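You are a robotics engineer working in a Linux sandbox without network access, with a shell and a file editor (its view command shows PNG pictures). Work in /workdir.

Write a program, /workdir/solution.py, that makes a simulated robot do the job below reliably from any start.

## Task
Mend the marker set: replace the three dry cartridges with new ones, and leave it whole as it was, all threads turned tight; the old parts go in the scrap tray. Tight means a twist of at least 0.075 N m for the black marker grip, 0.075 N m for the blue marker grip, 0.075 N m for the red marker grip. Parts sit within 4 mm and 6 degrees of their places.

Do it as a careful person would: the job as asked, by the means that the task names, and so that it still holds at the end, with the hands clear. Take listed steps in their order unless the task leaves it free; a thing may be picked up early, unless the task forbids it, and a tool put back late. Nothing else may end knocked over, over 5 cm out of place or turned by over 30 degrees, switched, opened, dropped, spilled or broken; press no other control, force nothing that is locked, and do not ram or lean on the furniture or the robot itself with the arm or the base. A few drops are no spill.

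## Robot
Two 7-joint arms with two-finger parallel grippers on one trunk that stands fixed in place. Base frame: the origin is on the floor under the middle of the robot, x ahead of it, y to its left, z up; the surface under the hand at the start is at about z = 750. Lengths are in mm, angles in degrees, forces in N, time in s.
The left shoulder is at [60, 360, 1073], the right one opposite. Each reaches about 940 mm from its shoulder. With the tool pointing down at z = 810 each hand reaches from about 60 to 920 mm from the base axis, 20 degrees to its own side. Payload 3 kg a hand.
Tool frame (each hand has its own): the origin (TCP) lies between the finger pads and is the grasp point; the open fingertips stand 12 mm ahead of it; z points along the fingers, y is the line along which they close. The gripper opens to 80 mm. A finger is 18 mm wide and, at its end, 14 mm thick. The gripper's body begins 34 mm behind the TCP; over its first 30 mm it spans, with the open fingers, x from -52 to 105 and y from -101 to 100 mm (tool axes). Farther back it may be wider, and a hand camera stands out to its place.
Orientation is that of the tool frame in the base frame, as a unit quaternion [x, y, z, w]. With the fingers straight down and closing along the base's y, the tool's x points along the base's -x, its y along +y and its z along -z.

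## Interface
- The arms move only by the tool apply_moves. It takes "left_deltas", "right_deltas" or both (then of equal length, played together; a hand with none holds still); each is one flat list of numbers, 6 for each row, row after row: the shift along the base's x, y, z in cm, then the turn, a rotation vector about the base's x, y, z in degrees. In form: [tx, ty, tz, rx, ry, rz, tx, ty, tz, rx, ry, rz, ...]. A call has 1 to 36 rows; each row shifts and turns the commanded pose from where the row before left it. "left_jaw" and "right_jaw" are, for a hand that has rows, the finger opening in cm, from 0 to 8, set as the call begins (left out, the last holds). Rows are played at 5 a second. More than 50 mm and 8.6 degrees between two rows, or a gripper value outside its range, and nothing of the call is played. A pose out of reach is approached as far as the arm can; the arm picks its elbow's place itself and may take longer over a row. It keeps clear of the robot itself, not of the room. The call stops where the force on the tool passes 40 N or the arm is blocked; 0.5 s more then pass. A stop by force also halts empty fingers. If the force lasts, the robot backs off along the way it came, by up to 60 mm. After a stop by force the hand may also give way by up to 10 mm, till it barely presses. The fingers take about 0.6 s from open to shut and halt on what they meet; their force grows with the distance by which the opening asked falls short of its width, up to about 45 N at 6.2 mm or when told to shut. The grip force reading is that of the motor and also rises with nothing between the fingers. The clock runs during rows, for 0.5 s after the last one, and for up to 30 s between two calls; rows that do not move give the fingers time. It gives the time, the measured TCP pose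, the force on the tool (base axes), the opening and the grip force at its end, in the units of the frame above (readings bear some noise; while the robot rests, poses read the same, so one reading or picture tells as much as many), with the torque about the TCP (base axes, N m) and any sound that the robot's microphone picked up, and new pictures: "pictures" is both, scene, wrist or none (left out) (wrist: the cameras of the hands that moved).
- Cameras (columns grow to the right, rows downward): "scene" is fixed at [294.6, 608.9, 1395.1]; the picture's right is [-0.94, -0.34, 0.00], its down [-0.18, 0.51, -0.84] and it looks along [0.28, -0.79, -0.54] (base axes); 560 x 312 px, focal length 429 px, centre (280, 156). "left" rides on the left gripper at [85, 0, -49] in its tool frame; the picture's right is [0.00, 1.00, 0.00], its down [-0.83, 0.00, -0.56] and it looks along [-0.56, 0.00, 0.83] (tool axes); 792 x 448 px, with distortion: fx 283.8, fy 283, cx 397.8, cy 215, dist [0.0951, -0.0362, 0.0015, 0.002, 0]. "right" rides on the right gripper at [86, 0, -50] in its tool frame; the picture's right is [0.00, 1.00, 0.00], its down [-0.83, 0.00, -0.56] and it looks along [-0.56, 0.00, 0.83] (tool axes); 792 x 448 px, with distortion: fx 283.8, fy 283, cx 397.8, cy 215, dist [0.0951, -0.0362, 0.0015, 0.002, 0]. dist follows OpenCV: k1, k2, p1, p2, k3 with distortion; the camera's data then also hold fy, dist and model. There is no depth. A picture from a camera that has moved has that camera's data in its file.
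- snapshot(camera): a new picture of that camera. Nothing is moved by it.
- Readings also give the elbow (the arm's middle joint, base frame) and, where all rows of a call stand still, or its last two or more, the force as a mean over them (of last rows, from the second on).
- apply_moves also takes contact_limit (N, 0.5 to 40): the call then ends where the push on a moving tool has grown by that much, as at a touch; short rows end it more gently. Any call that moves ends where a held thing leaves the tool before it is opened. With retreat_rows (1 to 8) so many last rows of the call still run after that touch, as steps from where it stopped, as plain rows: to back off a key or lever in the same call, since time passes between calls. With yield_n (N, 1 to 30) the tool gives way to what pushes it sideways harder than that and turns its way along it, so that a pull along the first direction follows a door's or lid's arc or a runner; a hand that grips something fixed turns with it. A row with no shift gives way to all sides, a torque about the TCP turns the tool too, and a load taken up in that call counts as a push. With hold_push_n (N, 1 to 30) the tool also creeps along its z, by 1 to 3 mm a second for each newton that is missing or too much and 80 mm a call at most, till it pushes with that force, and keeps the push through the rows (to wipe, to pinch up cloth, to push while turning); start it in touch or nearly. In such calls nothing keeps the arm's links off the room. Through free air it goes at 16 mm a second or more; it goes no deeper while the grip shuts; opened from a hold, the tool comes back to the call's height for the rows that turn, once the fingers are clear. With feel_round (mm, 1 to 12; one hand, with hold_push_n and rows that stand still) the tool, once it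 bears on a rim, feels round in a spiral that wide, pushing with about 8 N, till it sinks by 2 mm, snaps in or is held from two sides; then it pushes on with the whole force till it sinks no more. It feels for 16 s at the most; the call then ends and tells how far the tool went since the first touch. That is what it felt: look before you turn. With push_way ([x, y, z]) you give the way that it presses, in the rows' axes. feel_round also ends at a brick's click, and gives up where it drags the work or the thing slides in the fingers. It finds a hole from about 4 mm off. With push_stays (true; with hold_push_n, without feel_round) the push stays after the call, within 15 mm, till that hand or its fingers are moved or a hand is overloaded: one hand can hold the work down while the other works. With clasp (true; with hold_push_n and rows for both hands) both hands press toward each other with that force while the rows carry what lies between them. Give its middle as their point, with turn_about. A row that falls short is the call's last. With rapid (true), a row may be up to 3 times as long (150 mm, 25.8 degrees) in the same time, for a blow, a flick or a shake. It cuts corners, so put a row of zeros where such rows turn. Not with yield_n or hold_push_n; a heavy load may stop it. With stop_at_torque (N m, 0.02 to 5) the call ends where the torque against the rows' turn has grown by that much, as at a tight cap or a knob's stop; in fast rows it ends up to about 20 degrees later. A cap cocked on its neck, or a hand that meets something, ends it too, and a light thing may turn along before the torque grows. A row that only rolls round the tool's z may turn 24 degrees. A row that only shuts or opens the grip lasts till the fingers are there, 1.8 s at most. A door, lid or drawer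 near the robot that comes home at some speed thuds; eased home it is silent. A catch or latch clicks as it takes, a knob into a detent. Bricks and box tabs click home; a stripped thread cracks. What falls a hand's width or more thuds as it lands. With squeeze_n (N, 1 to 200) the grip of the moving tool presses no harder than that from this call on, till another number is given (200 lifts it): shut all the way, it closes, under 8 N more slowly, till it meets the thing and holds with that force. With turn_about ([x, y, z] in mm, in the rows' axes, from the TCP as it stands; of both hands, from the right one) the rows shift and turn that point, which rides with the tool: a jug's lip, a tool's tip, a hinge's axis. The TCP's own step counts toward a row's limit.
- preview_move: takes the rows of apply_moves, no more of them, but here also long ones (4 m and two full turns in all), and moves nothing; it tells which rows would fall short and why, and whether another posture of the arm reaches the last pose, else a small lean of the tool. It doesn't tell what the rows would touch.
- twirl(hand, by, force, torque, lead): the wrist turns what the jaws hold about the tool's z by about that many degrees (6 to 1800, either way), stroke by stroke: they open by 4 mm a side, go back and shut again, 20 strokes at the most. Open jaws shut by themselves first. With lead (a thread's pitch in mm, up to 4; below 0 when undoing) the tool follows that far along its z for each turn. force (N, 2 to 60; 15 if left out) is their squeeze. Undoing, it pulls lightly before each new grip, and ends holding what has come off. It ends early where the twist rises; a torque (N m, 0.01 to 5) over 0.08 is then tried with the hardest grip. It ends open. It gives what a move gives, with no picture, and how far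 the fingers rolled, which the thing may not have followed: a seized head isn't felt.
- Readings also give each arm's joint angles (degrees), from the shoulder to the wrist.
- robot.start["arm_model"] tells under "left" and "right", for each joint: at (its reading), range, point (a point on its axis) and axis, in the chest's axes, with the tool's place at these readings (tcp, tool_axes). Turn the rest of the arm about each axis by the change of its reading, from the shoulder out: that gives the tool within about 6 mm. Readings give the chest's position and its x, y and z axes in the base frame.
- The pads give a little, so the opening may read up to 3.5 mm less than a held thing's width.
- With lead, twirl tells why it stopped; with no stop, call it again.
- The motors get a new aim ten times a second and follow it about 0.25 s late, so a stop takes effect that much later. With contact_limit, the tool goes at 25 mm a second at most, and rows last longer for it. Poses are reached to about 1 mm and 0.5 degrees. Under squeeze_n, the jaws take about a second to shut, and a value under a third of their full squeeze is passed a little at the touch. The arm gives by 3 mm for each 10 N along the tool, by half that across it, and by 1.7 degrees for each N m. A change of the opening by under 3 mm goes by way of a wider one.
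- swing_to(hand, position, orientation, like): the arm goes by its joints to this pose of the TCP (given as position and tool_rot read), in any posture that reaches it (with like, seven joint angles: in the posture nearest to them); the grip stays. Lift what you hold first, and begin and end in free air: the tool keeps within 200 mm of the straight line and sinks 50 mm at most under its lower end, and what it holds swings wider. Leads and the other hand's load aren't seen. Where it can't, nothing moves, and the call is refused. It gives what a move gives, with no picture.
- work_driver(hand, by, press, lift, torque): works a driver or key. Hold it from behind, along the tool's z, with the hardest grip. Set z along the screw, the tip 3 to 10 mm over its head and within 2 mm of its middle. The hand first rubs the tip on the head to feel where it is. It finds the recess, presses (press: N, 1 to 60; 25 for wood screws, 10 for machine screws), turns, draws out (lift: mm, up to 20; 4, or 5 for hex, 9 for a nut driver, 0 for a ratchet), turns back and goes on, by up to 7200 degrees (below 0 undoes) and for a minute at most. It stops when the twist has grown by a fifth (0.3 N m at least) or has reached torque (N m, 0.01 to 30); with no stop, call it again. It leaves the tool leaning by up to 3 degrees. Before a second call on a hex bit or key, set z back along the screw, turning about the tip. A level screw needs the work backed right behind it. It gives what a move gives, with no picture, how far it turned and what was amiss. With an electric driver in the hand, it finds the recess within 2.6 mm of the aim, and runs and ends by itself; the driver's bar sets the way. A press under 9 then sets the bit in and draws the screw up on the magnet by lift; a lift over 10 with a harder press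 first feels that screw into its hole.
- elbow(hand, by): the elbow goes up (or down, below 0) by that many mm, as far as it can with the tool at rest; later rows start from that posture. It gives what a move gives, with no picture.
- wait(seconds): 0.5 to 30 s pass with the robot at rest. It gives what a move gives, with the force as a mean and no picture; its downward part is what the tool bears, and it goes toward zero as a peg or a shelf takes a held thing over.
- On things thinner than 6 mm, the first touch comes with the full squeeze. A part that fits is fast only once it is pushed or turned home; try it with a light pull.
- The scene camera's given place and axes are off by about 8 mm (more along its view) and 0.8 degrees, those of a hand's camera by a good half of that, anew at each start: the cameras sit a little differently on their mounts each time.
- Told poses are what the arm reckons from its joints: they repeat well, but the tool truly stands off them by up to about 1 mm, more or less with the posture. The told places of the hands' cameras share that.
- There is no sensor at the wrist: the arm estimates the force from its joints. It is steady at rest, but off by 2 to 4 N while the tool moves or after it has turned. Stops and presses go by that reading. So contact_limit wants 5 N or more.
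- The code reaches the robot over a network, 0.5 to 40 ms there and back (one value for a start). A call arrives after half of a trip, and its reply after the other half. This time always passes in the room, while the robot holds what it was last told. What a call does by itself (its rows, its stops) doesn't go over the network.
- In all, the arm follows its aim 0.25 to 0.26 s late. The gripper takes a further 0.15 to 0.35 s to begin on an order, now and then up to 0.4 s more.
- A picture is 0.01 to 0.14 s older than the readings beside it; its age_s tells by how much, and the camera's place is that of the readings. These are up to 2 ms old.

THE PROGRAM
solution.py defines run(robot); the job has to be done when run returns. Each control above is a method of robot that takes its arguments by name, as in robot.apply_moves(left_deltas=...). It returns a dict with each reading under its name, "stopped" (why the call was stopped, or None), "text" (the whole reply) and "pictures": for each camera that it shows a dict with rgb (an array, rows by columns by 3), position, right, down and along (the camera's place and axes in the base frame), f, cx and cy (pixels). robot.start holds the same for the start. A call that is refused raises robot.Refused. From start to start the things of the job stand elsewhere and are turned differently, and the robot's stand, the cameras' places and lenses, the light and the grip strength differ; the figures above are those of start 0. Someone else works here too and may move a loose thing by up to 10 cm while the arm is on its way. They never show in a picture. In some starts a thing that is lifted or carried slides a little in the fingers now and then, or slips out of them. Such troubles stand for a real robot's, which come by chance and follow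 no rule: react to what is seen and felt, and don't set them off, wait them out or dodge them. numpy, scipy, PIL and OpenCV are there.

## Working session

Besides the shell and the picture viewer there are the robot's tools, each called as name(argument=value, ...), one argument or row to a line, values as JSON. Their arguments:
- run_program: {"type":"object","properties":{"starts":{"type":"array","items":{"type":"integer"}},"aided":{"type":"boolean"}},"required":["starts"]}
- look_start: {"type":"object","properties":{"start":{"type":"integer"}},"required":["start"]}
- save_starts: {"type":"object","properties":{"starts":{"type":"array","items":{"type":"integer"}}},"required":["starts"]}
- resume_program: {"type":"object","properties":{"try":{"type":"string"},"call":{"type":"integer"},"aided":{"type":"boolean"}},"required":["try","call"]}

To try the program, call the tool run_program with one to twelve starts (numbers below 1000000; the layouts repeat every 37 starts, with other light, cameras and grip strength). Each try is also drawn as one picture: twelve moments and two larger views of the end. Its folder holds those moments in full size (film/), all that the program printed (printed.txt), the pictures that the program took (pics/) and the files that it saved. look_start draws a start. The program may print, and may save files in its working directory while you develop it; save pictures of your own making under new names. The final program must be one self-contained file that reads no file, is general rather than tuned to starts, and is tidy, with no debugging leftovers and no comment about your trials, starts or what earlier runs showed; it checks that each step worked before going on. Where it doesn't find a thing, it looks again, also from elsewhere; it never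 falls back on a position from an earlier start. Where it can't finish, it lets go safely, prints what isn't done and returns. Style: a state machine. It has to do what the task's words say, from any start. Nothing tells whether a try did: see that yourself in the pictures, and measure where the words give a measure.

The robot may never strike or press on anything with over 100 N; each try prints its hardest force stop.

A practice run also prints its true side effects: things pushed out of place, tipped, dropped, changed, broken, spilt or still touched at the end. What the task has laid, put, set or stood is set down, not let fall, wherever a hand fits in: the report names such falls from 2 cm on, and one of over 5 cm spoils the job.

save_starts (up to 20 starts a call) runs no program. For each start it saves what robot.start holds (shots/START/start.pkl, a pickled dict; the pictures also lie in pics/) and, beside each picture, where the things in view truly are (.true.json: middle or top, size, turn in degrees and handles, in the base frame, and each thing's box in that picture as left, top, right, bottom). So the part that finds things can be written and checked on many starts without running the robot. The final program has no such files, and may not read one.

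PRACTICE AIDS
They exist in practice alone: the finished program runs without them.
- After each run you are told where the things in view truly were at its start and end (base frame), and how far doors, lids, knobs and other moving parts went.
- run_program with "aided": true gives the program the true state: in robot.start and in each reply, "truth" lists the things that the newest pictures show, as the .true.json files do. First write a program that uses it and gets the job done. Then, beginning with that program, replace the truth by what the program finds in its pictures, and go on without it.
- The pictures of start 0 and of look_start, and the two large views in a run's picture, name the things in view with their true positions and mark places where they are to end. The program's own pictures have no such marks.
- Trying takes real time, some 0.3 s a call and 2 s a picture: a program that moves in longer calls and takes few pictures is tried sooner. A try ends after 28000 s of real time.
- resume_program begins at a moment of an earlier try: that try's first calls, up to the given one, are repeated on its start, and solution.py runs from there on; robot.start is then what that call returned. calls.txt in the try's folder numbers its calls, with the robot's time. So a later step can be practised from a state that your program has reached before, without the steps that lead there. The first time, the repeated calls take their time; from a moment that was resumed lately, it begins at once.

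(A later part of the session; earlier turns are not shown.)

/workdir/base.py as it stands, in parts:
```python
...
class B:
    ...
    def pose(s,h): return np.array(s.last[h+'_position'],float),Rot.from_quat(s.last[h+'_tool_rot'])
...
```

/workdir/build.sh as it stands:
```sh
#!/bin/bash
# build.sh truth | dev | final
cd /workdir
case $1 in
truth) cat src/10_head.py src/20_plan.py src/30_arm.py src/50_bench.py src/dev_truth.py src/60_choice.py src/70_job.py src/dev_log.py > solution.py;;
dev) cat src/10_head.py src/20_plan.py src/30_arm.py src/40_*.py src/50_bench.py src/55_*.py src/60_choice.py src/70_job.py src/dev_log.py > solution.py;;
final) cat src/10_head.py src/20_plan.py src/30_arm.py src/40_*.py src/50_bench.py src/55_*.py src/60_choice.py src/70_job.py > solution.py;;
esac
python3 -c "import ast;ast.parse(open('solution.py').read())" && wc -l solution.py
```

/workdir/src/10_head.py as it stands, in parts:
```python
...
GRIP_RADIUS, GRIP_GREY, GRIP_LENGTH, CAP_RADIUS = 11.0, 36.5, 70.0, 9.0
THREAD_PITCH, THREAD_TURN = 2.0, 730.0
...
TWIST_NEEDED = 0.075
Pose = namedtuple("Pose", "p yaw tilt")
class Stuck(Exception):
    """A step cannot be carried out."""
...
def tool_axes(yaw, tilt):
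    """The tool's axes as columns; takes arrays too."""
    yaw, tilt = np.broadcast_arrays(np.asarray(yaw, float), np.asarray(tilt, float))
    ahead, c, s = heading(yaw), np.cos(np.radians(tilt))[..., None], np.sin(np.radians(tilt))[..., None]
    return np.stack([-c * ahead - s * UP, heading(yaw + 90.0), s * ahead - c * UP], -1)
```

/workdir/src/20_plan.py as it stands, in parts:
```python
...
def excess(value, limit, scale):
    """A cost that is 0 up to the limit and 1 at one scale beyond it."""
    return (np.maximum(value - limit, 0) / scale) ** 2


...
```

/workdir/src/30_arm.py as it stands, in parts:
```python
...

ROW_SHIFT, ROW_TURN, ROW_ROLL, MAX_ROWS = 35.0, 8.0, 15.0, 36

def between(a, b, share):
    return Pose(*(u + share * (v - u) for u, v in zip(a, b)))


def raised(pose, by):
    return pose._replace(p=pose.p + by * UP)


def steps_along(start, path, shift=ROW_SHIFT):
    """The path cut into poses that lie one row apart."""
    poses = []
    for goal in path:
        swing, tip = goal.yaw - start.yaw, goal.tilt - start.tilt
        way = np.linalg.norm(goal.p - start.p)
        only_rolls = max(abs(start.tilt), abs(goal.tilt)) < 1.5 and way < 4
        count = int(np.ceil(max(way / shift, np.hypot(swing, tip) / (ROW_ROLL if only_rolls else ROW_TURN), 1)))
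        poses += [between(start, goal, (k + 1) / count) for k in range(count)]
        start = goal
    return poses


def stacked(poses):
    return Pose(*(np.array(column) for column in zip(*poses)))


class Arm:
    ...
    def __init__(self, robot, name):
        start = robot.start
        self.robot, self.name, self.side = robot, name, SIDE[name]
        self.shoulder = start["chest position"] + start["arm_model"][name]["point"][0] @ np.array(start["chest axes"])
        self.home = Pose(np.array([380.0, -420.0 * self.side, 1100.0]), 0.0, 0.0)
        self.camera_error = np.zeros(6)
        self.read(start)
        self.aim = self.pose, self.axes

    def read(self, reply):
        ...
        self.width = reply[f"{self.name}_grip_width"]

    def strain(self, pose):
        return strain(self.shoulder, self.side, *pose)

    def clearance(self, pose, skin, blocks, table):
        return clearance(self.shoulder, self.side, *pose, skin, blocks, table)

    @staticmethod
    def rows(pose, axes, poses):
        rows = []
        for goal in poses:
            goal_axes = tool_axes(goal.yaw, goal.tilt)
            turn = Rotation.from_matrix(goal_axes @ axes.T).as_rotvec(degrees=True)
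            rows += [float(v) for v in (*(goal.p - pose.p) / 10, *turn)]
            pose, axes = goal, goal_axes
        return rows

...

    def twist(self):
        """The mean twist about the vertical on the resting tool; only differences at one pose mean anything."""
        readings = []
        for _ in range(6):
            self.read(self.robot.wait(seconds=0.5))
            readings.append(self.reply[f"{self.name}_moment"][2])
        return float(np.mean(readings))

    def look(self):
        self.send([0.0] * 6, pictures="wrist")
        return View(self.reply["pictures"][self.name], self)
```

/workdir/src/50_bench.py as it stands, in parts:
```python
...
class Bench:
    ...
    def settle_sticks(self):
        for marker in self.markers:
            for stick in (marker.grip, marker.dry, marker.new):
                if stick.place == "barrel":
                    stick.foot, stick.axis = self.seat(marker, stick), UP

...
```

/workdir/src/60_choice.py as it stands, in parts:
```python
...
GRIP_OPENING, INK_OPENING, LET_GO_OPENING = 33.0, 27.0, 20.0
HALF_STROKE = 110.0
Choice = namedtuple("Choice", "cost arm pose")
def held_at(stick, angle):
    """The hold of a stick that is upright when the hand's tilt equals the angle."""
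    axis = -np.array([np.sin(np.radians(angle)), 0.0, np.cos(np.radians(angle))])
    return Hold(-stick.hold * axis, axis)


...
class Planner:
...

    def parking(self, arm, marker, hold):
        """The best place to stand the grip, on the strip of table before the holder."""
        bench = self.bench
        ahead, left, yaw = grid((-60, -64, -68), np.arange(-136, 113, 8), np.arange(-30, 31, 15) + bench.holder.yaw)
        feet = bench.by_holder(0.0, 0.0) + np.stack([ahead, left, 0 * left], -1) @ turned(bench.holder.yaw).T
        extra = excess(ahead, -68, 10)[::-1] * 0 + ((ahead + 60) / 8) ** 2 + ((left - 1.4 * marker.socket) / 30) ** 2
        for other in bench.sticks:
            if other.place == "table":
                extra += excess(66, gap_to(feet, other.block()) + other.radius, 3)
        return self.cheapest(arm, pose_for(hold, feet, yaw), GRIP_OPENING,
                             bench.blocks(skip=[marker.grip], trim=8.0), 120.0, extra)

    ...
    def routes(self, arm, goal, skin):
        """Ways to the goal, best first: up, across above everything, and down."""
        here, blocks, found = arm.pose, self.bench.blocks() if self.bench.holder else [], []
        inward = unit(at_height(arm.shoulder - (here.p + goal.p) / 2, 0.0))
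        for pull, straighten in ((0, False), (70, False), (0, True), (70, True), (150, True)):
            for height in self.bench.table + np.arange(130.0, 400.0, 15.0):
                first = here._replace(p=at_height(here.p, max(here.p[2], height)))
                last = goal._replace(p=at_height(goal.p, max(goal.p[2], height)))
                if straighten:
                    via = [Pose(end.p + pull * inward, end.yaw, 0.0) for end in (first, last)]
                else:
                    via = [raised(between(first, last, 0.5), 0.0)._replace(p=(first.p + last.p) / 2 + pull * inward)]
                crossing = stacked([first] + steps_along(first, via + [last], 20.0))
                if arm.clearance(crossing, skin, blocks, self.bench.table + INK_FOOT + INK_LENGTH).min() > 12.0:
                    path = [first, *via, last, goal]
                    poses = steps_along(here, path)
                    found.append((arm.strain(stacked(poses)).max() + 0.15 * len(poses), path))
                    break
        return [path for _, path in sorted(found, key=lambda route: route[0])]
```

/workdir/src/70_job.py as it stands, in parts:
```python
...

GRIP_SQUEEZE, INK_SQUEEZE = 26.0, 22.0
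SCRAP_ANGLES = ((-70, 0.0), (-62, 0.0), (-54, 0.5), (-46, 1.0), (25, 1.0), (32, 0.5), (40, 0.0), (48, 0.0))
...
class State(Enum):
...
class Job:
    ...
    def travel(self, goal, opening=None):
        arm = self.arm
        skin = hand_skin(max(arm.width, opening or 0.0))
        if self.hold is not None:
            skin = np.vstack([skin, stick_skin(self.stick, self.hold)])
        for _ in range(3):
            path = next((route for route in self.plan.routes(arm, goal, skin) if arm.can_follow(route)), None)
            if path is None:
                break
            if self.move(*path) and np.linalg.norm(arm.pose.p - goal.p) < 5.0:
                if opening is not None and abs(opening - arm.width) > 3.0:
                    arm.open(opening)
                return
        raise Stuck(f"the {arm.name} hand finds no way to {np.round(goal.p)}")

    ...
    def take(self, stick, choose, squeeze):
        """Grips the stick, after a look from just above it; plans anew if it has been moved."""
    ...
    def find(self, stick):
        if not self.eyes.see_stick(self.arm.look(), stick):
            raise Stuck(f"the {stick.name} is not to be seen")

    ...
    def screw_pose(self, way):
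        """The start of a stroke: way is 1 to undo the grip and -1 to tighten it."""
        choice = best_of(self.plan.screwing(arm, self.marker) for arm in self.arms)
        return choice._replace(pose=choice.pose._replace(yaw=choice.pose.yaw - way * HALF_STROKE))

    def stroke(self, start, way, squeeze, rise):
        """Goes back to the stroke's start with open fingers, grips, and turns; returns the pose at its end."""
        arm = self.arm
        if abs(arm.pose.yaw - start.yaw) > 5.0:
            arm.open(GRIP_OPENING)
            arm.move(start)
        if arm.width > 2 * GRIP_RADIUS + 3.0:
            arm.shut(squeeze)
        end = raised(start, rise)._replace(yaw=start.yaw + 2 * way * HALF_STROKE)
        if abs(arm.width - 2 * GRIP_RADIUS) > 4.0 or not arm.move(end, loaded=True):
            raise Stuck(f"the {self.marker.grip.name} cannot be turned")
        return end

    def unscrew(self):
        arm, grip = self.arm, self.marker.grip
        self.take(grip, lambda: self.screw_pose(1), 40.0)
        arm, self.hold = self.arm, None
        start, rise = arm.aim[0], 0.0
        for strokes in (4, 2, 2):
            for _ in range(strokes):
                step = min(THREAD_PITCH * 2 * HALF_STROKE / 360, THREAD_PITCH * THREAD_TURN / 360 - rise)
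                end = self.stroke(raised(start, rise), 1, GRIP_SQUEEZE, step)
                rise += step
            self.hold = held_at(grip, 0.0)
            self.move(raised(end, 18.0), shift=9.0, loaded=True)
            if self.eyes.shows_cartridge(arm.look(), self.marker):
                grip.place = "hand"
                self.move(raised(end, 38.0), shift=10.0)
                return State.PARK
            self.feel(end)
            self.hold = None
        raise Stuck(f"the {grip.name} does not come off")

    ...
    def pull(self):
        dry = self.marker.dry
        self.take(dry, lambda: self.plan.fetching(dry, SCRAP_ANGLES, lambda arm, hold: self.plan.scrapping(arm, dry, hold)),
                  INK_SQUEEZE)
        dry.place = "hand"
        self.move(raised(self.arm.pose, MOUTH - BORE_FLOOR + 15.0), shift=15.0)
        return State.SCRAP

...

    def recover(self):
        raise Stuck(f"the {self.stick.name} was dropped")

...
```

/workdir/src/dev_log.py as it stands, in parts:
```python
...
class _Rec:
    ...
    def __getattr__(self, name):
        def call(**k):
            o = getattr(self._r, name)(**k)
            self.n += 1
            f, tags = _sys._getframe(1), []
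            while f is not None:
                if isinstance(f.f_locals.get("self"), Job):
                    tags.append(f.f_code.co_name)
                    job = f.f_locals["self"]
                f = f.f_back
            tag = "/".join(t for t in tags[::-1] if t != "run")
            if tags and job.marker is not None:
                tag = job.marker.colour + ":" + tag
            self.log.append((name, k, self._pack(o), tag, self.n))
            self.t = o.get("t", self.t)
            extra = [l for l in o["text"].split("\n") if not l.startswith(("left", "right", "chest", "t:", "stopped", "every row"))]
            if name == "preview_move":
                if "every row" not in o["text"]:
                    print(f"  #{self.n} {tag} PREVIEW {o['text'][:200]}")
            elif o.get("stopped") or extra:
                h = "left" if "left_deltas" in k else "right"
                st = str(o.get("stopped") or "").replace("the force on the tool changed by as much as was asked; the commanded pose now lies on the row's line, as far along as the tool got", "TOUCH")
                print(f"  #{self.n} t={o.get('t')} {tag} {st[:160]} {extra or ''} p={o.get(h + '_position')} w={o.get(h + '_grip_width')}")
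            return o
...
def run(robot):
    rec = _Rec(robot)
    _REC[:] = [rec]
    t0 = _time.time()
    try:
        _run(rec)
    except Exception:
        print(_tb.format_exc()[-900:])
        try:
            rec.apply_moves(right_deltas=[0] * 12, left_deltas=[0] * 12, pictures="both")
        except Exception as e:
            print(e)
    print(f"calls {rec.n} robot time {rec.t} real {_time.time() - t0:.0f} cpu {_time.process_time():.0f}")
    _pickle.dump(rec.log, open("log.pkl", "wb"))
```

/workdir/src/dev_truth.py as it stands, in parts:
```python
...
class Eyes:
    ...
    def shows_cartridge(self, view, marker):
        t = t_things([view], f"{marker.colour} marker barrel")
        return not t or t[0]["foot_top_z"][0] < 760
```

```bash
cd /workdir && python3 - <<'EOF'
s=open('src/30_arm.py').read()
a=s.index('    @staticmethod\n    def rows'); b=s.index('    def twist')
s=s[:a]+'''    def rows(self, poses):
        rows = []
        for here, goal in zip([self.aim] + poses, poses):
            turn = Rotation.from_matrix(tool_axes(goal.yaw, goal.tilt) @ tool_axes(here.yaw, here.tilt).T)
            rows += [float(v) for v in (*(goal.p - here.p) / 10, *turn.as_rotvec(degrees=True))]
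        return rows

    def send(self, poses, opening=None, **options):
        """Plays one row for each pose and keeps track of the pose that the arm aims at."""
        if opening is not None:
            options[f"{self.name}_jaw"] = opening / 10
        self.read(self.robot.apply_moves(**{f"{self.name}_deltas": self.rows(poses)}, **options))
        if not self.reply["stopped"]:
            self.aim = poses[-1]
            return True
        way = stacked([between(a, b, share) for a, b in zip([self.aim] + poses, poses) for share in np.linspace(0, 1, 51)])
        miss = np.linalg.norm(way.p - self.pose.p, axis=1) + 0.3 * np.hypot(way.yaw - self.pose.yaw, way.tilt - self.pose.tilt)
        self.aim = Pose(*(v[np.argmin(miss)] for v in way)) if miss.min() < 3.0 else self.pose
        return False

    def move(self, *path, shift=ROW_SHIFT, roll=ROW_ROLL, **options):
        """Follows the path; False if the move was stopped."""
        poses = steps_along(self.aim, path, shift, roll)
        return all(self.send(poses[first:first + MAX_ROWS], **options) for first in range(0, len(poses), MAX_ROWS))

    def can_follow(self, path):
        poses = steps_along(self.aim, path)
        poses = poses[:-1][::len(poses) // (MAX_ROWS - 1) + 1] + poses[-1:]
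        return "every row is in reach" in self.robot.preview_move(**{f"{self.name}_deltas": self.rows(poses)})["text"]

    def feel(self, goal, shift=6.0):
        """Goes to the goal by touch; False if something is in the way.  A touch counts when it repeats."""
        origin, touched = self.aim, None
        for attempt in range(6):
            if self.move(goal, shift=shift, contact_limit=5 + attempt // 2):
                return True
            if touched is not None and np.linalg.norm(self.pose.p - touched) < 1.2:
                break
            touched, shift = self.pose.p, 2.0
            self.move(between(self.aim, origin, min(1.0, 3.0 / max(np.linalg.norm(touched - origin.p), 0.1))))
        return False

    def open(self, opening):
        self.send([self.aim], opening)

    def shut(self, force):
        self.send([self.aim] * 2, 0.0, squeeze_n=force)

'''+s[b:]
s=s.replace("self.aim = self.pose, self.axes\n","self.aim = self.pose\n")
s=s.replace("ROW_SHIFT, ROW_TURN, ROW_ROLL, MAX_ROWS = 35.0, 8.0, 15.0, 36","ROW_SHIFT, ROW_TURN, ROW_ROLL, MAX_ROWS = 40.0, 8.4, 22.0, 36")
s=s.replace("def steps_along(start, path, shift=ROW_SHIFT):","def steps_along(start, path, shift=ROW_SHIFT, roll=ROW_ROLL):").replace("(ROW_ROLL if only_rolls","(roll if only_rolls")
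s=s.replace("< 1.5 and way < 4","< 0.3 and way < 2")
s=s.replace("for _ in range(6):\n            self.read(self.robot.wait","for _ in range(3):\n            self.read(self.robot.wait")
s=s.replace('self.send([0.0] * 6, pictures="wrist")','self.send([self.aim], pictures="wrist")')
open('src/30_arm.py','w').write(s)

s=open('src/60_choice.py').read()
s=s.replace("HALF_STROKE = 110.0","HALF_STROKE = 130.0").replace("here, blocks, found = arm.pose,","here, blocks, found = arm.aim,")
s=s.replace("excess(ahead, -68, 10)[::-1] * 0 + ","")
open('src/60_choice.py','w').write(s)

s=open('src/70_job.py').read()
a=s.index('    def stroke'); b=s.index('    def park')
s=s[:a]+'''    def stroke(self, start, end, squeeze, roll=ROW_ROLL):
        """Goes to the stroke's start with open fingers, takes hold of the grip, and turns it."""
        arm = self.arm
        if abs(arm.aim.yaw - start.yaw) > 1.0:
            if arm.width < GRIP_OPENING - 3.0:
                arm.open(GRIP_OPENING)
            arm.move(start)
        if arm.width > GRIP_OPENING - 3.0:
            arm.shut(squeeze)
        if abs(arm.width - 2 * GRIP_RADIUS) > 4.0 or not arm.move(end, roll=roll):
            raise Stuck(f"the {self.marker.grip.name} cannot be turned")

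    def screw(self, first, way, count):
        """One more full stroke after count of them; the hand follows the thread."""
        start, end = (raised(first, way * THREAD_PITCH * min(n * 2 * HALF_STROKE, THREAD_TURN) / 360) for n in (count, count + 1))
        self.stroke(start, end._replace(yaw=start.yaw + 2 * way * HALF_STROKE), GRIP_SQUEEZE)

    def unscrew(self):
        grip = self.marker.grip
        self.take(grip, lambda: self.screw_pose(1), FIRM_SQUEEZE)
        arm, first = self.arm, self.arm.aim
        for count in range(7):
            self.hold = None
            self.screw(first, 1, count)
            if (count + 1) * 2 * HALF_STROKE > THREAD_TURN:
                self.hold, end = held_at(grip, 0.0), arm.aim
                self.move(raised(end, 18.0), shift=9.0)
                if self.eyes.shows_cartridge(arm.look(), self.marker):
                    grip.place = "hand"
                    self.move(raised(end, 38.0), shift=10.0)
                    return State.PARK
                self.feel(end)
        raise Stuck(f"the {grip.name} does not come off")

'''+s[b:]
a=s.index('        arm, self.hold = self.arm, None\n        start, sunk'); b=s.index('    def recover')
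s=s[:a]+'''        arm, first, self.hold = self.arm, self.arm.aim, None
        for count in range(7):
            self.screw(first, -1, count)
            if (count + 1) * 2 * HALF_STROKE > THREAD_TURN:
                end = Pose(arm.aim.p, self.bench.holder.yaw + 90.0 * arm.side, 0.0)
                self.stroke(end._replace(yaw=end.yaw + 36.0), end, FIRM_SQUEEZE, roll=4.0)
                loaded = arm.twist()
                arm.open(GRIP_OPENING)
                twist = loaded - arm.twist()
                print(f"{grip.name}: twist {twist:.2f} N m")
                if twist > 2 * TWIST_NEEDED:
                    marker.tight = True
                    self.stroke(end, end._replace(yaw=end.yaw + BARREL_PLAY), LIGHT_SQUEEZE)
                    arm.open(GRIP_OPENING)
                    self.move(raised(end, 60.0))
                    self.bench.settle_sticks()
                    self.find(grip)
                    return State.CHOOSE
        raise Stuck(f"the {grip.name} does not get tight")

'''+s[b:]
s=s.replace("GRIP_SQUEEZE, INK_SQUEEZE = 26.0, 22.0","LIGHT_SQUEEZE, INK_SQUEEZE, GRIP_SQUEEZE, FIRM_SQUEEZE = 9.0, 22.0, 26.0, 40.0\nBARREL_PLAY = 6.0")
s=s.replace("self.move(raised(self.arm.pose,","self.move(raised(self.arm.aim,")
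open('src/70_job.py','w').write(s)
s=open('src/dev_log.py').read()
s=s.replace('if t != "run")','if t not in ("run", "g"))').replace('''            o = getattr(self._r, name)(**k)
''','''            t0 = _time.time()
            o = getattr(self._r, name)(**k)
            o["real"] = _time.time() - t0
''')
open('src/dev_log.py','w').write(s)
EOF
./build.sh truth
```

```text
990 solution.py
```

run_program(
  starts=[1,2,6,19],
  aided=true,
)

```text
start 1: the program ran to its end; ended at 352 s after 237 calls; force stops 0; side effects: ink blue is still touched; picture: runs/012_start1/film.png
truly, at the start (base frame, mm): black marker barrel middle [729.0, 103.0, 792.0], turned -90.0 degrees; ink cartridge middle [803.0, 63.0, 802.0], turned -104.0 degrees; blue marker barrel middle [729.0, 45.0, 792.0], turned -90.0 degrees; ink cartridge middle [823.0, 146.0, 802.0], turned -104.0 degrees; red marker barrel middle [729.0, -13.0, 792.0], turned -90.0 degrees; ink cartridge middle [813.0, 104.0, 802.0], turned -104.0 degrees; black marker grip middle [729.0, 103.0, 854.0], turned -90.0 degrees; black marker cap middle [729.0, 103.0, 876.0], turned -90.0 degrees; blue marker grip middle [729.0, 45.0, 854.0], turned -90.0 degrees; blue marker cap middle [729.0, 45.0, 876.0], turned -90.0 degrees; red marker grip middle [729.0, -13.0, 854.0], turned -90.0 degrees; red marker cap middle [729.0, -13.0, 876.0], turned -90.0 degrees; scrap tray top [864.0, -56.0, 754.0], turned -89.0 degrees; refill holder middle [725.0, 45.0, 767.0], turned -90.0 degrees
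truly, at the end (base frame, mm): black marker barrel middle [729.0, 103.0, 792.0], turned -90.0 degrees; ink cartridge middle [802.0, 62.0, 802.0], turned -103.0 degrees; blue marker barrel middle [729.0, 45.0, 792.0], turned -90.0 degrees; ink cartridge middle [727.0, 47.0, 897.0], turned -73.0 degrees; red marker barrel middle [729.0, -13.0, 792.0], turned -90.0 degrees; ink cartridge middle [728.0, -13.0, 806.0], turned -73.0 degrees; black marker grip middle [668.0, 151.0, 780.0], turned -95.0 degrees; black marker cap middle [668.0, 151.0, 803.0], turned -95.0 degrees; blue marker grip middle [660.0, 30.0, 780.0], turned -78.0 degrees; blue marker cap middle [660.0, 30.0, 803.0], turned -78.0 degrees; red marker grip middle [670.0, -60.0, 780.0], turned 127.0 degrees; red marker cap middle [670.0, -60.0, 803.0], turned 127.0 degrees; dry cartridge middle [870.0, -58.0, 760.0], turned 151.0 degrees; dry cartridge middle [857.0, -55.0, 760.0], turned 150.0 degrees; dry cartridge middle [885.0, -62.0, 760.0], turned 153.0 degrees; scrap tray top [864.0, -56.0, 754.0], turned -89.0 degrees
el off [ 1.   0.  -0.9] tilt 0 yaw -91.0 z [759.0, 854.0]
SCRAP black #164 t=260.9
   held black dry cartridge off(tool) [-2.7  0.3 -0.4] tilt 68 expected 68
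   see black dry cartridge tray off [ -2.6  -0.2 -23.4] tilt 90 yaw 150.0 z [752.0, 768.0]
FETCH red #174 t=275.2
   see red new cartridge block off [ 0.   0.  -0.5] tilt 0 yaw -104.0 z [755.0, 850.0]
INSERT red #184 t=291.4
   held red new cartridge off(tool) [-1.7  0.3 -0.7] tilt 0 expected 0
  #190 t=297.3 red:insert/feel stopped in row 5 (left hand): TOUCH  p=[725.3, -11.2, 914.3] w=11.1
  #193 t=301.8 red:insert/feel stopped in row 3 (left hand): TOUCH  p=[725.5, -11.1, 884.7] w=11.1
   see red new cartridge barrel off [ 0.7 -1.1 -3.8] tilt 0 yaw -73.0 z [759.0, 854.0]
FETCH blue #198 t=310.3
   see blue new cartridge block off [-1.   0.  -0.5] tilt 0 yaw -104.0 z [755.0, 850.0]
INSERT blue #206 t=320.2
   held blue new cartridge off(tool) [-2.1 -0.9  2.1] tilt 0 expected 0
  #212 t=326.9 blue:insert/feel stopped in row 7 (left hand): TOUCH  p=[725.1, 46.9, 917.0] w=11.1
  #214 t=329.1 blue:insert/feel stopped in row 5 (left hand): TOUCH  p=[725.1, 46.9, 917.1] w=11.1
   held blue new cartridge off(tool) [ 0.4  1.  -0.5] tilt 0 expected 0
  #219 t=333.9 blue:insert/feel stopped in row 6 (left hand): TOUCH  p=[724.7, 46.9, 917.0] w=11.1
  #221 t=336.1 blue:insert/feel stopped in row 5 (left hand): TOUCH  p=[725.0, 46.9, 916.9] w=11.1
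   held blue new cartridge off(tool) [-0.2  0.7 -0.6] tilt 0 expected 0
  #226 t=340.9 blue:insert/feel stopped in row 6 (left hand): TOUCH  p=[725.2, 47.2, 916.9] w=11.1
  #228 t=343.1 blue:insert/feel stopped in row 4 (left hand): TOUCH  p=[725.0, 47.0, 917.2] w=11.1
   held blue new cartridge off(tool) [-0.2  0.5 -0.3] tilt 0 expected 0
  #233 t=347.7 blue:insert/feel stopped in row 5 (left hand): TOUCH  p=[724.6, 46.8, 917.1] w=11.1
  #235 t=350.1 blue:insert/feel stopped in row 6 (left hand): TOUCH  p=[724.9, 46.9, 917.0] w=11.1
Traceback (most recent call last):
  File "solution.py", line 982, in run
    _run(rec)
    ~~~~^^^^^
  File "solution.py", line 916, in run
    Job(robot).run()
    ~~~~~~~~~~~~~~^^
  File "solution.py", line 629, in run
    state = getattr(self, state.name.lower())()
  File "solution.py", line 971, in g
    return f(self)
  File "solution.py", line 850, in insert
    raise Stuck(f"the {new.name} does not go into its barrel")
<run_path>.Stuck: the blue new cartridge does not go into its barrel

calls 237 robot time 351.9 real 570 cpu 10

start 2: the program ran to its end; ended at 226 s after 144 calls; force stops 0; side effects: none; picture: runs/012_start2/film.png
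truly, at the start (base frame, mm): black marker barrel middle [679.0, 3.0, 792.0], turned -90.0 degrees; ink cartridge middle [748.0, 11.0, 802.0], turned -120.0 degrees; blue marker barrel middle [679.0, -55.0, 792.0], turned -90.0 degrees; ink cartridge middle [791.0, 85.0, 802.0], turned -120.0 degrees; red marker barrel middle [679.0, -113.0, 792.0], turned -90.0 degrees; ink cartridge middle [769.0, 48.0, 802.0], turned -120.0 degrees; black marker grip middle [679.0, 3.0, 854.0], turned -90.0 degrees; black marker cap middle [679.0, 3.0, 876.0], turned -90.0 degrees; blue marker grip middle [679.0, -55.0, 854.0], turned -90.0 degrees; blue marker cap middle [679.0, -55.0, 876.0], turned -90.0 degrees; red marker grip middle [679.0, -113.0, 854.0], turned -90.0 degrees; red marker cap middle [679.0, -113.0, 876.0], turned -90.0 degrees; scrap tray top [802.0, -209.0, 754.0], turned -90.0 degrees; refill holder middle [675.0, -55.0, 767.0], turned -90.0 degrees; cartridge holder middle [782.0, 41.0, 765.0], turned -120.0 degrees; scrap tray middle [802.0, -209.0, 761.0], turned -90.0 degrees
truly, at the end (base frame, mm): black marker barrel middle [679.0, 3.0, 792.0], turned -90.0 degrees; ink cartridge middle [748.0, 11.0, 802.0], turned -120.0 degrees; blue marker barrel middle [679.0, -55.0, 792.0], turned -89.0 degrees; ink cartridge middle [791.0, 85.0, 802.0], turned -120.0 degrees; red marker barrel middle [679.0, -113.0, 792.0], turned -89.0 degrees; ink cartridge middle [769.0, 48.0, 802.0], turned -120.0 degrees; black marker grip middle [617.0, 51.0, 780.0], turned -85.0 degrees; black marker cap middle [617.0, 51.0, 803.0], turned -85.0 degrees; blue marker grip middle [610.0, -39.0, 780.0], turned 111.0 degrees; blue marker cap middle [610.0, -39.0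, 803.0], turned 111.0 degrees; red marker grip middle [618.0, -160.0, 780.0], turned 131.0 degrees; red marker cap middle [618.0, -160.0, 803.0], turned 131.0 degrees; dry cartridge middle [680.0, 3.0, 806.0], turned -90.0 degrees; dry cartridge middle [679.0, -56.0, 806.0], turned -89.0 degrees; dry cartridge middle [781.0, -205.0, 760.0], turned 14.0 degrees; scrap tray top [802.0, -209.0, 754.0], turned -90.0 degrees
ff [-0.7  0.9 -0.6] tilt 0 yaw -85.0 z [750.0, 811.0]
PULL red #118 t=193.0
   see red dry cartridge barrel off [ 1.   0.  -0.9] tilt 0 yaw -89.0 z [759.0, 854.0]
SCRAP red #128 t=209.6
   held red dry cartridge off(tool) [1.  0.  1.1] tilt 76 expected 76
   see red dry cartridge tray off [ -0.4   1.6 -12.9] tilt 90 yaw 14.0 z [754.0, 766.0]
PULL blue #138 t=224.3
  #139 blue:pull/take/travel PREVIEW right hand would fall short: row 15, 16, 17, 18 (row 15: joint 6 at its end (1 is at the shoulder); short by 4.0 mm and 2.0 degrees; no clear posture reaches the last pose from here; it does with the 
  #140 blue:pull/take/travel PREVIEW right hand would fall short: row 16, 17, 18 (row 16: joint 6 at its end (1 is at the shoulder); short by 14.0 mm and 8.0 degrees; no clear posture reaches the last pose from here; it does with the too
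  #141 blue:pull/take/travel PREVIEW right hand would fall short: row 25, 26, 27 (row 25: joint 6 at its end (1 is at the shoulder); short by 17.0 mm and 8.0 degrees; no clear posture reaches the last pose from here; it does with the too
  #142 blue:pull/take/travel PREVIEW right hand would fall short: row 20, 21, 22, 23, 24 (row 20: joint 3, 7 at its end (1 is at the shoulder); short by 3.0 mm and 3.0 degrees; no clear posture reaches the last pose from here; it does wi
  #143 blue:pull/take/travel PREVIEW right hand would fall short: row 20, 21, 22, 23 (row 20: joint 3, 7 at its end (1 is at the shoulder); short by 1.0 mm and 7.0 degrees; no clear posture reaches the last pose from here; it does with t
"solution.py", line 916, in run
    Job(robot).run()
    ~~~~~~~~~~~~~~^^
  File "solution.py", line 629, in run
    state = getattr(self, state.name.lower())()
  File "solution.py", line 971, in g
    return f(self)
  File "solution.py", line 800, in pull
    self.take(dry, lambda: self.plan.fetching(dry, SCRAP_ANGLES, lambda arm, hold: self.plan.scrapping(arm, dry, hold)),
    ~~~~~~~~~^^^^^^^^^^^^^^^^^^^^^^^^^^^^^^^^^^^^^^^^^^^^^^^^^^^^^^^^^^^^^^^^^^^^^^^^^^^^^^^^^^^^^^^^^^^^^^^^^^^^^^^^^^^
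              INK_SQUEEZE)
              ^^^^^^^^^^^^
  File "solution.py", line 686, in take
    self.travel(hover, GRIP_OPENING if grip else INK_OPENING)
    ~~~~~~~~~~~^^^^^^^^^^^^^^^^^^^^^^^^^^^^^^^^^^^^^^^^^^^^^^
  File "solution.py", line 671, in travel
    raise Stuck(f"the {arm.name} hand finds no way to {np.round(goal.p)}")
<run_path>.Stuck: the right hand finds no way to [679. -55. 891.]

calls 144 robot time 226.5 real 357 cpu 7

start 6: the program ran to its end; ended at 586 s after 376 calls; force stops 0; side effects: none; picture: runs/012_start6/film.png
truly, at the start (base frame, mm): black marker barrel middle [729.0, -47.0, 792.0], turned -90.0 degrees; ink cartridge middle [805.0, -40.0, 802.0], turned -107.0 degrees; blue marker barrel middle [729.0, -105.0, 792.0], turned -90.0 degrees; ink cartridge middle [830.0, 42.0, 802.0], turned -107.0 degrees; red marker barrel middle [729.0, -163.0, 792.0], turned -90.0 degrees; ink cartridge middle [818.0, 1.0, 802.0], turned -107.0 degrees; black marker grip middle [729.0, -47.0, 854.0], turned -90.0 degrees; black marker cap middle [729.0, -47.0, 876.0], turned -90.0 degrees; blue marker grip middle [729.0, -105.0, 854.0], turned -90.0 degrees; blue marker cap middle [729.0, -105.0, 876.0], turned -90.0 degrees; red marker grip middle [729.0, -163.0, 854.0], turned -90.0 degrees; red marker cap middle [729.0, -163.0, 876.0], turned -90.0 degrees; scrap tray top [845.0, -238.0, 754.0], turned -96.0 degrees; refill holder middle [725.0, -105.0, 767.0], turned -90.0 degrees; scrap tray middle [845.0, -238.0, 761.0], turned -96.0 degrees
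truly, at the end (base frame, mm): black marker barrel middle [730.0, -48.0, 792.0], turned -92.0 degrees; ink cartridge middle [730.0, -47.0, 806.0], turned -50.0 degrees; blue marker barrel middle [727.0, -106.0, 792.0], turned -93.0 degrees; ink cartridge middle [727.0, -105.0, 806.0], turned -119.0 degrees; red marker barrel middle [723.0, -164.0, 792.0], turned -93.0 degrees; ink cartridge middle [724.0, -164.0, 806.0], turned -69.0 degrees; black marker grip middle [730.0, -48.0, 854.0], turned -170.0 degrees; black marker cap middle [730.0, -48.0, 876.0], turned -170.0 degrees; blue marker grip middle [727.0, -106.0, 854.0], turned -175.0 degrees; blue marker cap middle [727.0, -106.0, 876.0], turned -175.0 degrees; red marker grip middle [723.0, -164.0, 854.0], turned 34.0 degrees; red marker cap middle [723.0, -164.0, 876.0], turned 34.0 degrees; dry cartridge middle [860.0, -230.0, 771.0], turned 143.0 degrees; dry cartridge middle [837.0, -235.0, 760.0], turned 144.0 degrees; dry cartridge middle [858.0, -234.0, 760.0], turned 144.0 degrees; scrap tray top [845.0, -238.0, 754.0], turned -96.0 degrees
pped in row 2 (left hand): TOUCH  p=[725.3, -102.4, 899.5] w=11.2
   see blue new cartridge barrel off [-0.2 -0.2 -1.7] tilt 0 yaw -117.0 z [759.0, 854.0]
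FETCH black #211 t=330.6
   see black new cartridge block off [ 0.   2.  -0.5] tilt 0 yaw -108.0 z [755.0, 850.0]
INSERT black #221 t=347.7
   held black new cartridge off(tool) [ 3.5 -0.3 -0.7] tilt 0 expected 0
  #227 t=354.8 black:insert/feel stopped in row 6 (right hand): TOUCH  p=[731.5, -40.3, 915.8] w=11.2
   see black new cartridge barrel off [ 1.1  0.3 -3.1] tilt 0 yaw -48.0 z [759.0, 854.0]
PICK red #233 t=363.6
   see red grip table off [ 0.   0.  -0.5] tilt 0 yaw 137.0 z [750.0, 811.0]
FIT red #240 t=372.8
   held red grip off(tool) [-1.1 -0.4  0.1] tilt 0 expected 0
  #245 t=380.4 red:fit/feel stopped in row 7 (right hand): TOUCH  p=[727.7, -162.4, 880.1] w=21.3
  #247 t=384.2 red:fit/feel stopped in row 11 (right hand): TOUCH  p=[728.2, -163.2, 865.6] w=21.1
  #249 t=386.4 red:fit/feel stopped in row 4 (right hand): TOUCH  p=[728.3, -163.0, 865.6] w=21.1
TIGHTEN red #251 t=388.5
   see red grip barrel off [0. 0. 0.] tilt 0 yaw 38.0 z [827.0, 888.0]
red grip: twist 0.50 N m
   see red grip barrel off [-1.   0.   0.1] tilt 0 yaw 37.0 z [823.0, 884.0]
PICK blue #282 t=439.6
   see blue grip table off [ 0.   0.  -0.5] tilt 0 yaw 150.0 z [750.0, 811.0]
FIT blue #288 t=450.2
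   held blue grip off(tool) [-0.2 -0.6 -0. ] tilt 0 expected 0
  #293 t=457.6 blue:fit/feel stopped in row 10 (right hand): TOUCH  p=[728.1, -104.6, 865.7] w=21.1
  #295 t=459.6 blue:fit/feel stopped in row 4 (right hand): TOUCH  p=[727.8, -104.8, 865.9] w=21.1
TIGHTEN blue #297 t=461.7
   see blue grip barrel off [-1.  0.  0.] tilt 0 yaw -171.0 z [827.0, 888.0]
blue grip: twist 0.42 N m
   see blue grip barrel off [-2.  -1.   0.1] tilt 0 yaw -175.0 z [823.0, 884.0]
PICK black #328 t=511.0
   see black grip table off [ 0.   0.  -0.5] tilt 0 yaw 141.0 z [750.0, 811.0]
FIT black #334 t=520.6
   held black grip off(tool) [-0.9 -0.3 -0.3] tilt 0 expected 0
  #339 t=528.0 black:fit/feel stopped in row 10 (right hand): TOUCH  p=[728.9, -46.7, 866.9] w=21.1
  #341 t=530.3 black:fit/feel stopped in row 5 (right hand): TOUCH  p=[728.7, -46.4, 866.4] w=21.1
TIGHTEN black #343 t=532.7
   see black grip barrel off [ 1. -1.  0.] tilt 0 yaw -170.0 z [827.0, 888.0]
black grip: twist 0.32 N m
   see black grip barrel off [ 1.  -1.   0.1] tilt 0 yaw -170.0 z [823.0, 884.0]
INSPECT black #374 t=582.0
calls 376 robot time 585.9 real 957 cpu 14

start 19: the program ran to its end; ended at 544 s after 374 calls; force stops 0; side effects: none; picture: runs/012_start19/film.png
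truly, at the start (base frame, mm): black marker barrel middle [729.0, 153.0, 792.0], turned -90.0 degrees; ink cartridge middle [843.0, 147.0, 802.0], turned -77.0 degrees; blue marker barrel middle [729.0, 95.0, 792.0], turned -90.0 degrees; ink cartridge middle [824.0, 231.0, 802.0], turned -77.0 degrees; red marker barrel middle [729.0, 37.0, 792.0], turned -90.0 degrees; ink cartridge middle [834.0, 189.0, 802.0], turned -77.0 degrees; black marker grip middle [729.0, 153.0, 854.0], turned -90.0 degrees; black marker cap middle [729.0, 153.0, 876.0], turned -90.0 degrees; blue marker grip middle [729.0, 95.0, 854.0], turned -90.0 degrees; blue marker cap middle [729.0, 95.0, 876.0], turned -90.0 degrees; red marker grip middle [729.0, 37.0, 854.0], turned -90.0 degrees; red marker cap middle [729.0, 37.0, 876.0], turned -90.0 degrees; scrap tray top [838.0, -47.0, 754.0], turned -83.0 degrees; refill holder middle [725.0, 95.0, 767.0], turned -90.0 degrees; scrap tray middle [838.0, -47.0, 761.0], turned -83.0 degrees; cartridge holder middle [847.0, 192.0, 765.0], turned -77.0 degrees
truly, at the end (base frame, mm): black marker barrel middle [729.0, 153.0, 792.0], turned -92.0 degrees; ink cartridge middle [729.0, 154.0, 806.0], turned -139.0 degrees; blue marker barrel middle [727.0, 96.0, 792.0], turned -96.0 degrees; red marker barrel middle [726.0, 38.0, 792.0], turned -91.0 degrees; black marker grip middle [667.0, 200.0, 780.0], turned -98.0 degrees; black marker cap middle [667.0, 200.0, 803.0], turned -98.0 degrees; blue marker grip middle [727.0, 96.0, 854.0], turned -170.0 degrees; blue marker cap middle [727.0, 96.0, 876.0], turned -170.0 degrees; red marker grip middle [726.0, 38.0, 854.0], turned -79.0 degrees; red marker cap middle [726.0, 38.0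, 876.0], turned -79.0 degrees; dry cartridge middle [842.0, -48.0, 760.0], turned 157.0 degrees; dry cartridge middle [824.0, -39.0, 760.0], turned 157.0 degrees; dry cartridge middle [857.0, -49.0, 760.0], turned 159.0 degrees; scrap tray top [838.0, -47.0, 754.0], turned -83.0 degrees; refill holder middle [723.0, 96.0, 767.0], turned -92.0 degrees; cartridge holder middle [848.0, 192.0, 765.0], turned -77.0 degrees
 z [755.0, 850.0]
INSERT red #183 t=275.5
   held red new cartridge off(tool) [-1.7  0.4  0.4] tilt 0 expected 0
   see red new cartridge barrel off [ 0.3 -0.1 -2.7] tilt 0 yaw -36.0 z [759.0, 854.0]
FETCH blue #193 t=288.2
   see blue new cartridge block off [ 0.   0.  -0.5] tilt 0 yaw -77.0 z [755.0, 850.0]
INSERT blue #201 t=297.9
   held blue new cartridge off(tool) [-2.   0.3  0.4] tilt 0 expected 1
   see blue new cartridge barrel off [-0.  -0.1 -3. ] tilt 0 yaw -58.0 z [759.0, 854.0]
FETCH black #211 t=310.3
   see black new cartridge block off [ 1.   0.  -0.5] tilt 0 yaw -77.0 z [755.0, 850.0]
INSERT black #219 t=319.1
   held black new cartridge off(tool) [-0.5  0.2 -0.2] tilt 0 expected 0
   see black new cartridge barrel off [-0.  -1.2 -2.6] tilt 0 yaw -137.0 z [759.0, 854.0]
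PICK red #229 t=331.8
   see red grip table off [ 0.   0.  -0.5] tilt 0 yaw -96.0 z [750.0, 811.0]
FIT red #236 t=341.5
   held red grip off(tool) [-2.6  0.4 -0. ] tilt 0 expected 0
  #241 t=348.2 red:fit/feel stopped in row 10 (left hand): TOUCH  p=[726.1, 37.1, 865.6] w=21.3
  #243 t=350.4 red:fit/feel stopped in row 4 (left hand): TOUCH  p=[726.7, 36.9, 865.5] w=21.3
TIGHTEN red #245 t=352.6
   see red grip barrel off [0. 0. 0.] tilt 0 yaw -77.0 z [827.0, 888.0]
red grip: twist 0.24 N m
   see red grip barrel off [-1.   0.   0.1] tilt 0 yaw -78.0 z [823.0, 884.0]
PICK blue #276 t=398.6
   see blue grip table off [ 0.   0.  -0.5] tilt 0 yaw -81.0 z [750.0, 811.0]
FIT blue #282 t=408.1
   held blue grip off(tool) [-0.1  0.3 -0.2] tilt 0 expected 0
  #287 t=416.0 blue:fit/feel stopped in row 10 (left hand): TOUCH  p=[727.8, 96.2, 866.3] w=21.1
  #289 t=418.3 blue:fit/feel stopped in row 4 (left hand): TOUCH  p=[728.2, 95.6, 866.1] w=21.1
TIGHTEN blue #291 t=420.3
   see blue grip barrel off [0. 0. 0.] tilt 0 yaw -162.0 z [827.0, 888.0]
blue grip: twist 0.08 N m
blue grip: twist 0.13 N m
blue grip: twist 0.03 N m
blue grip: twist -0.04 N m
blue grip: twist 0.05 N m
Traceback (most recent call last):
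  File "solution.py", line 982, in run
    _run(rec)
    ~~~~^^^^^
  File "solution.py", line 916, in run
    Job(robot).run()
    ~~~~~~~~~~~~~~^^
  File "solution.py", line 629, in run
    state = getattr(self, state.name.lower())()
  File "solution.py", line 971, in g
    return f(self)
  File "solution.py", line 903, in tighten
    raise Stuck(f"the {grip.name} does not get tight")
<run_path>.Stuck: the blue grip does not get tight

calls 374 robot time 544.2 real 925 cpu 12
```

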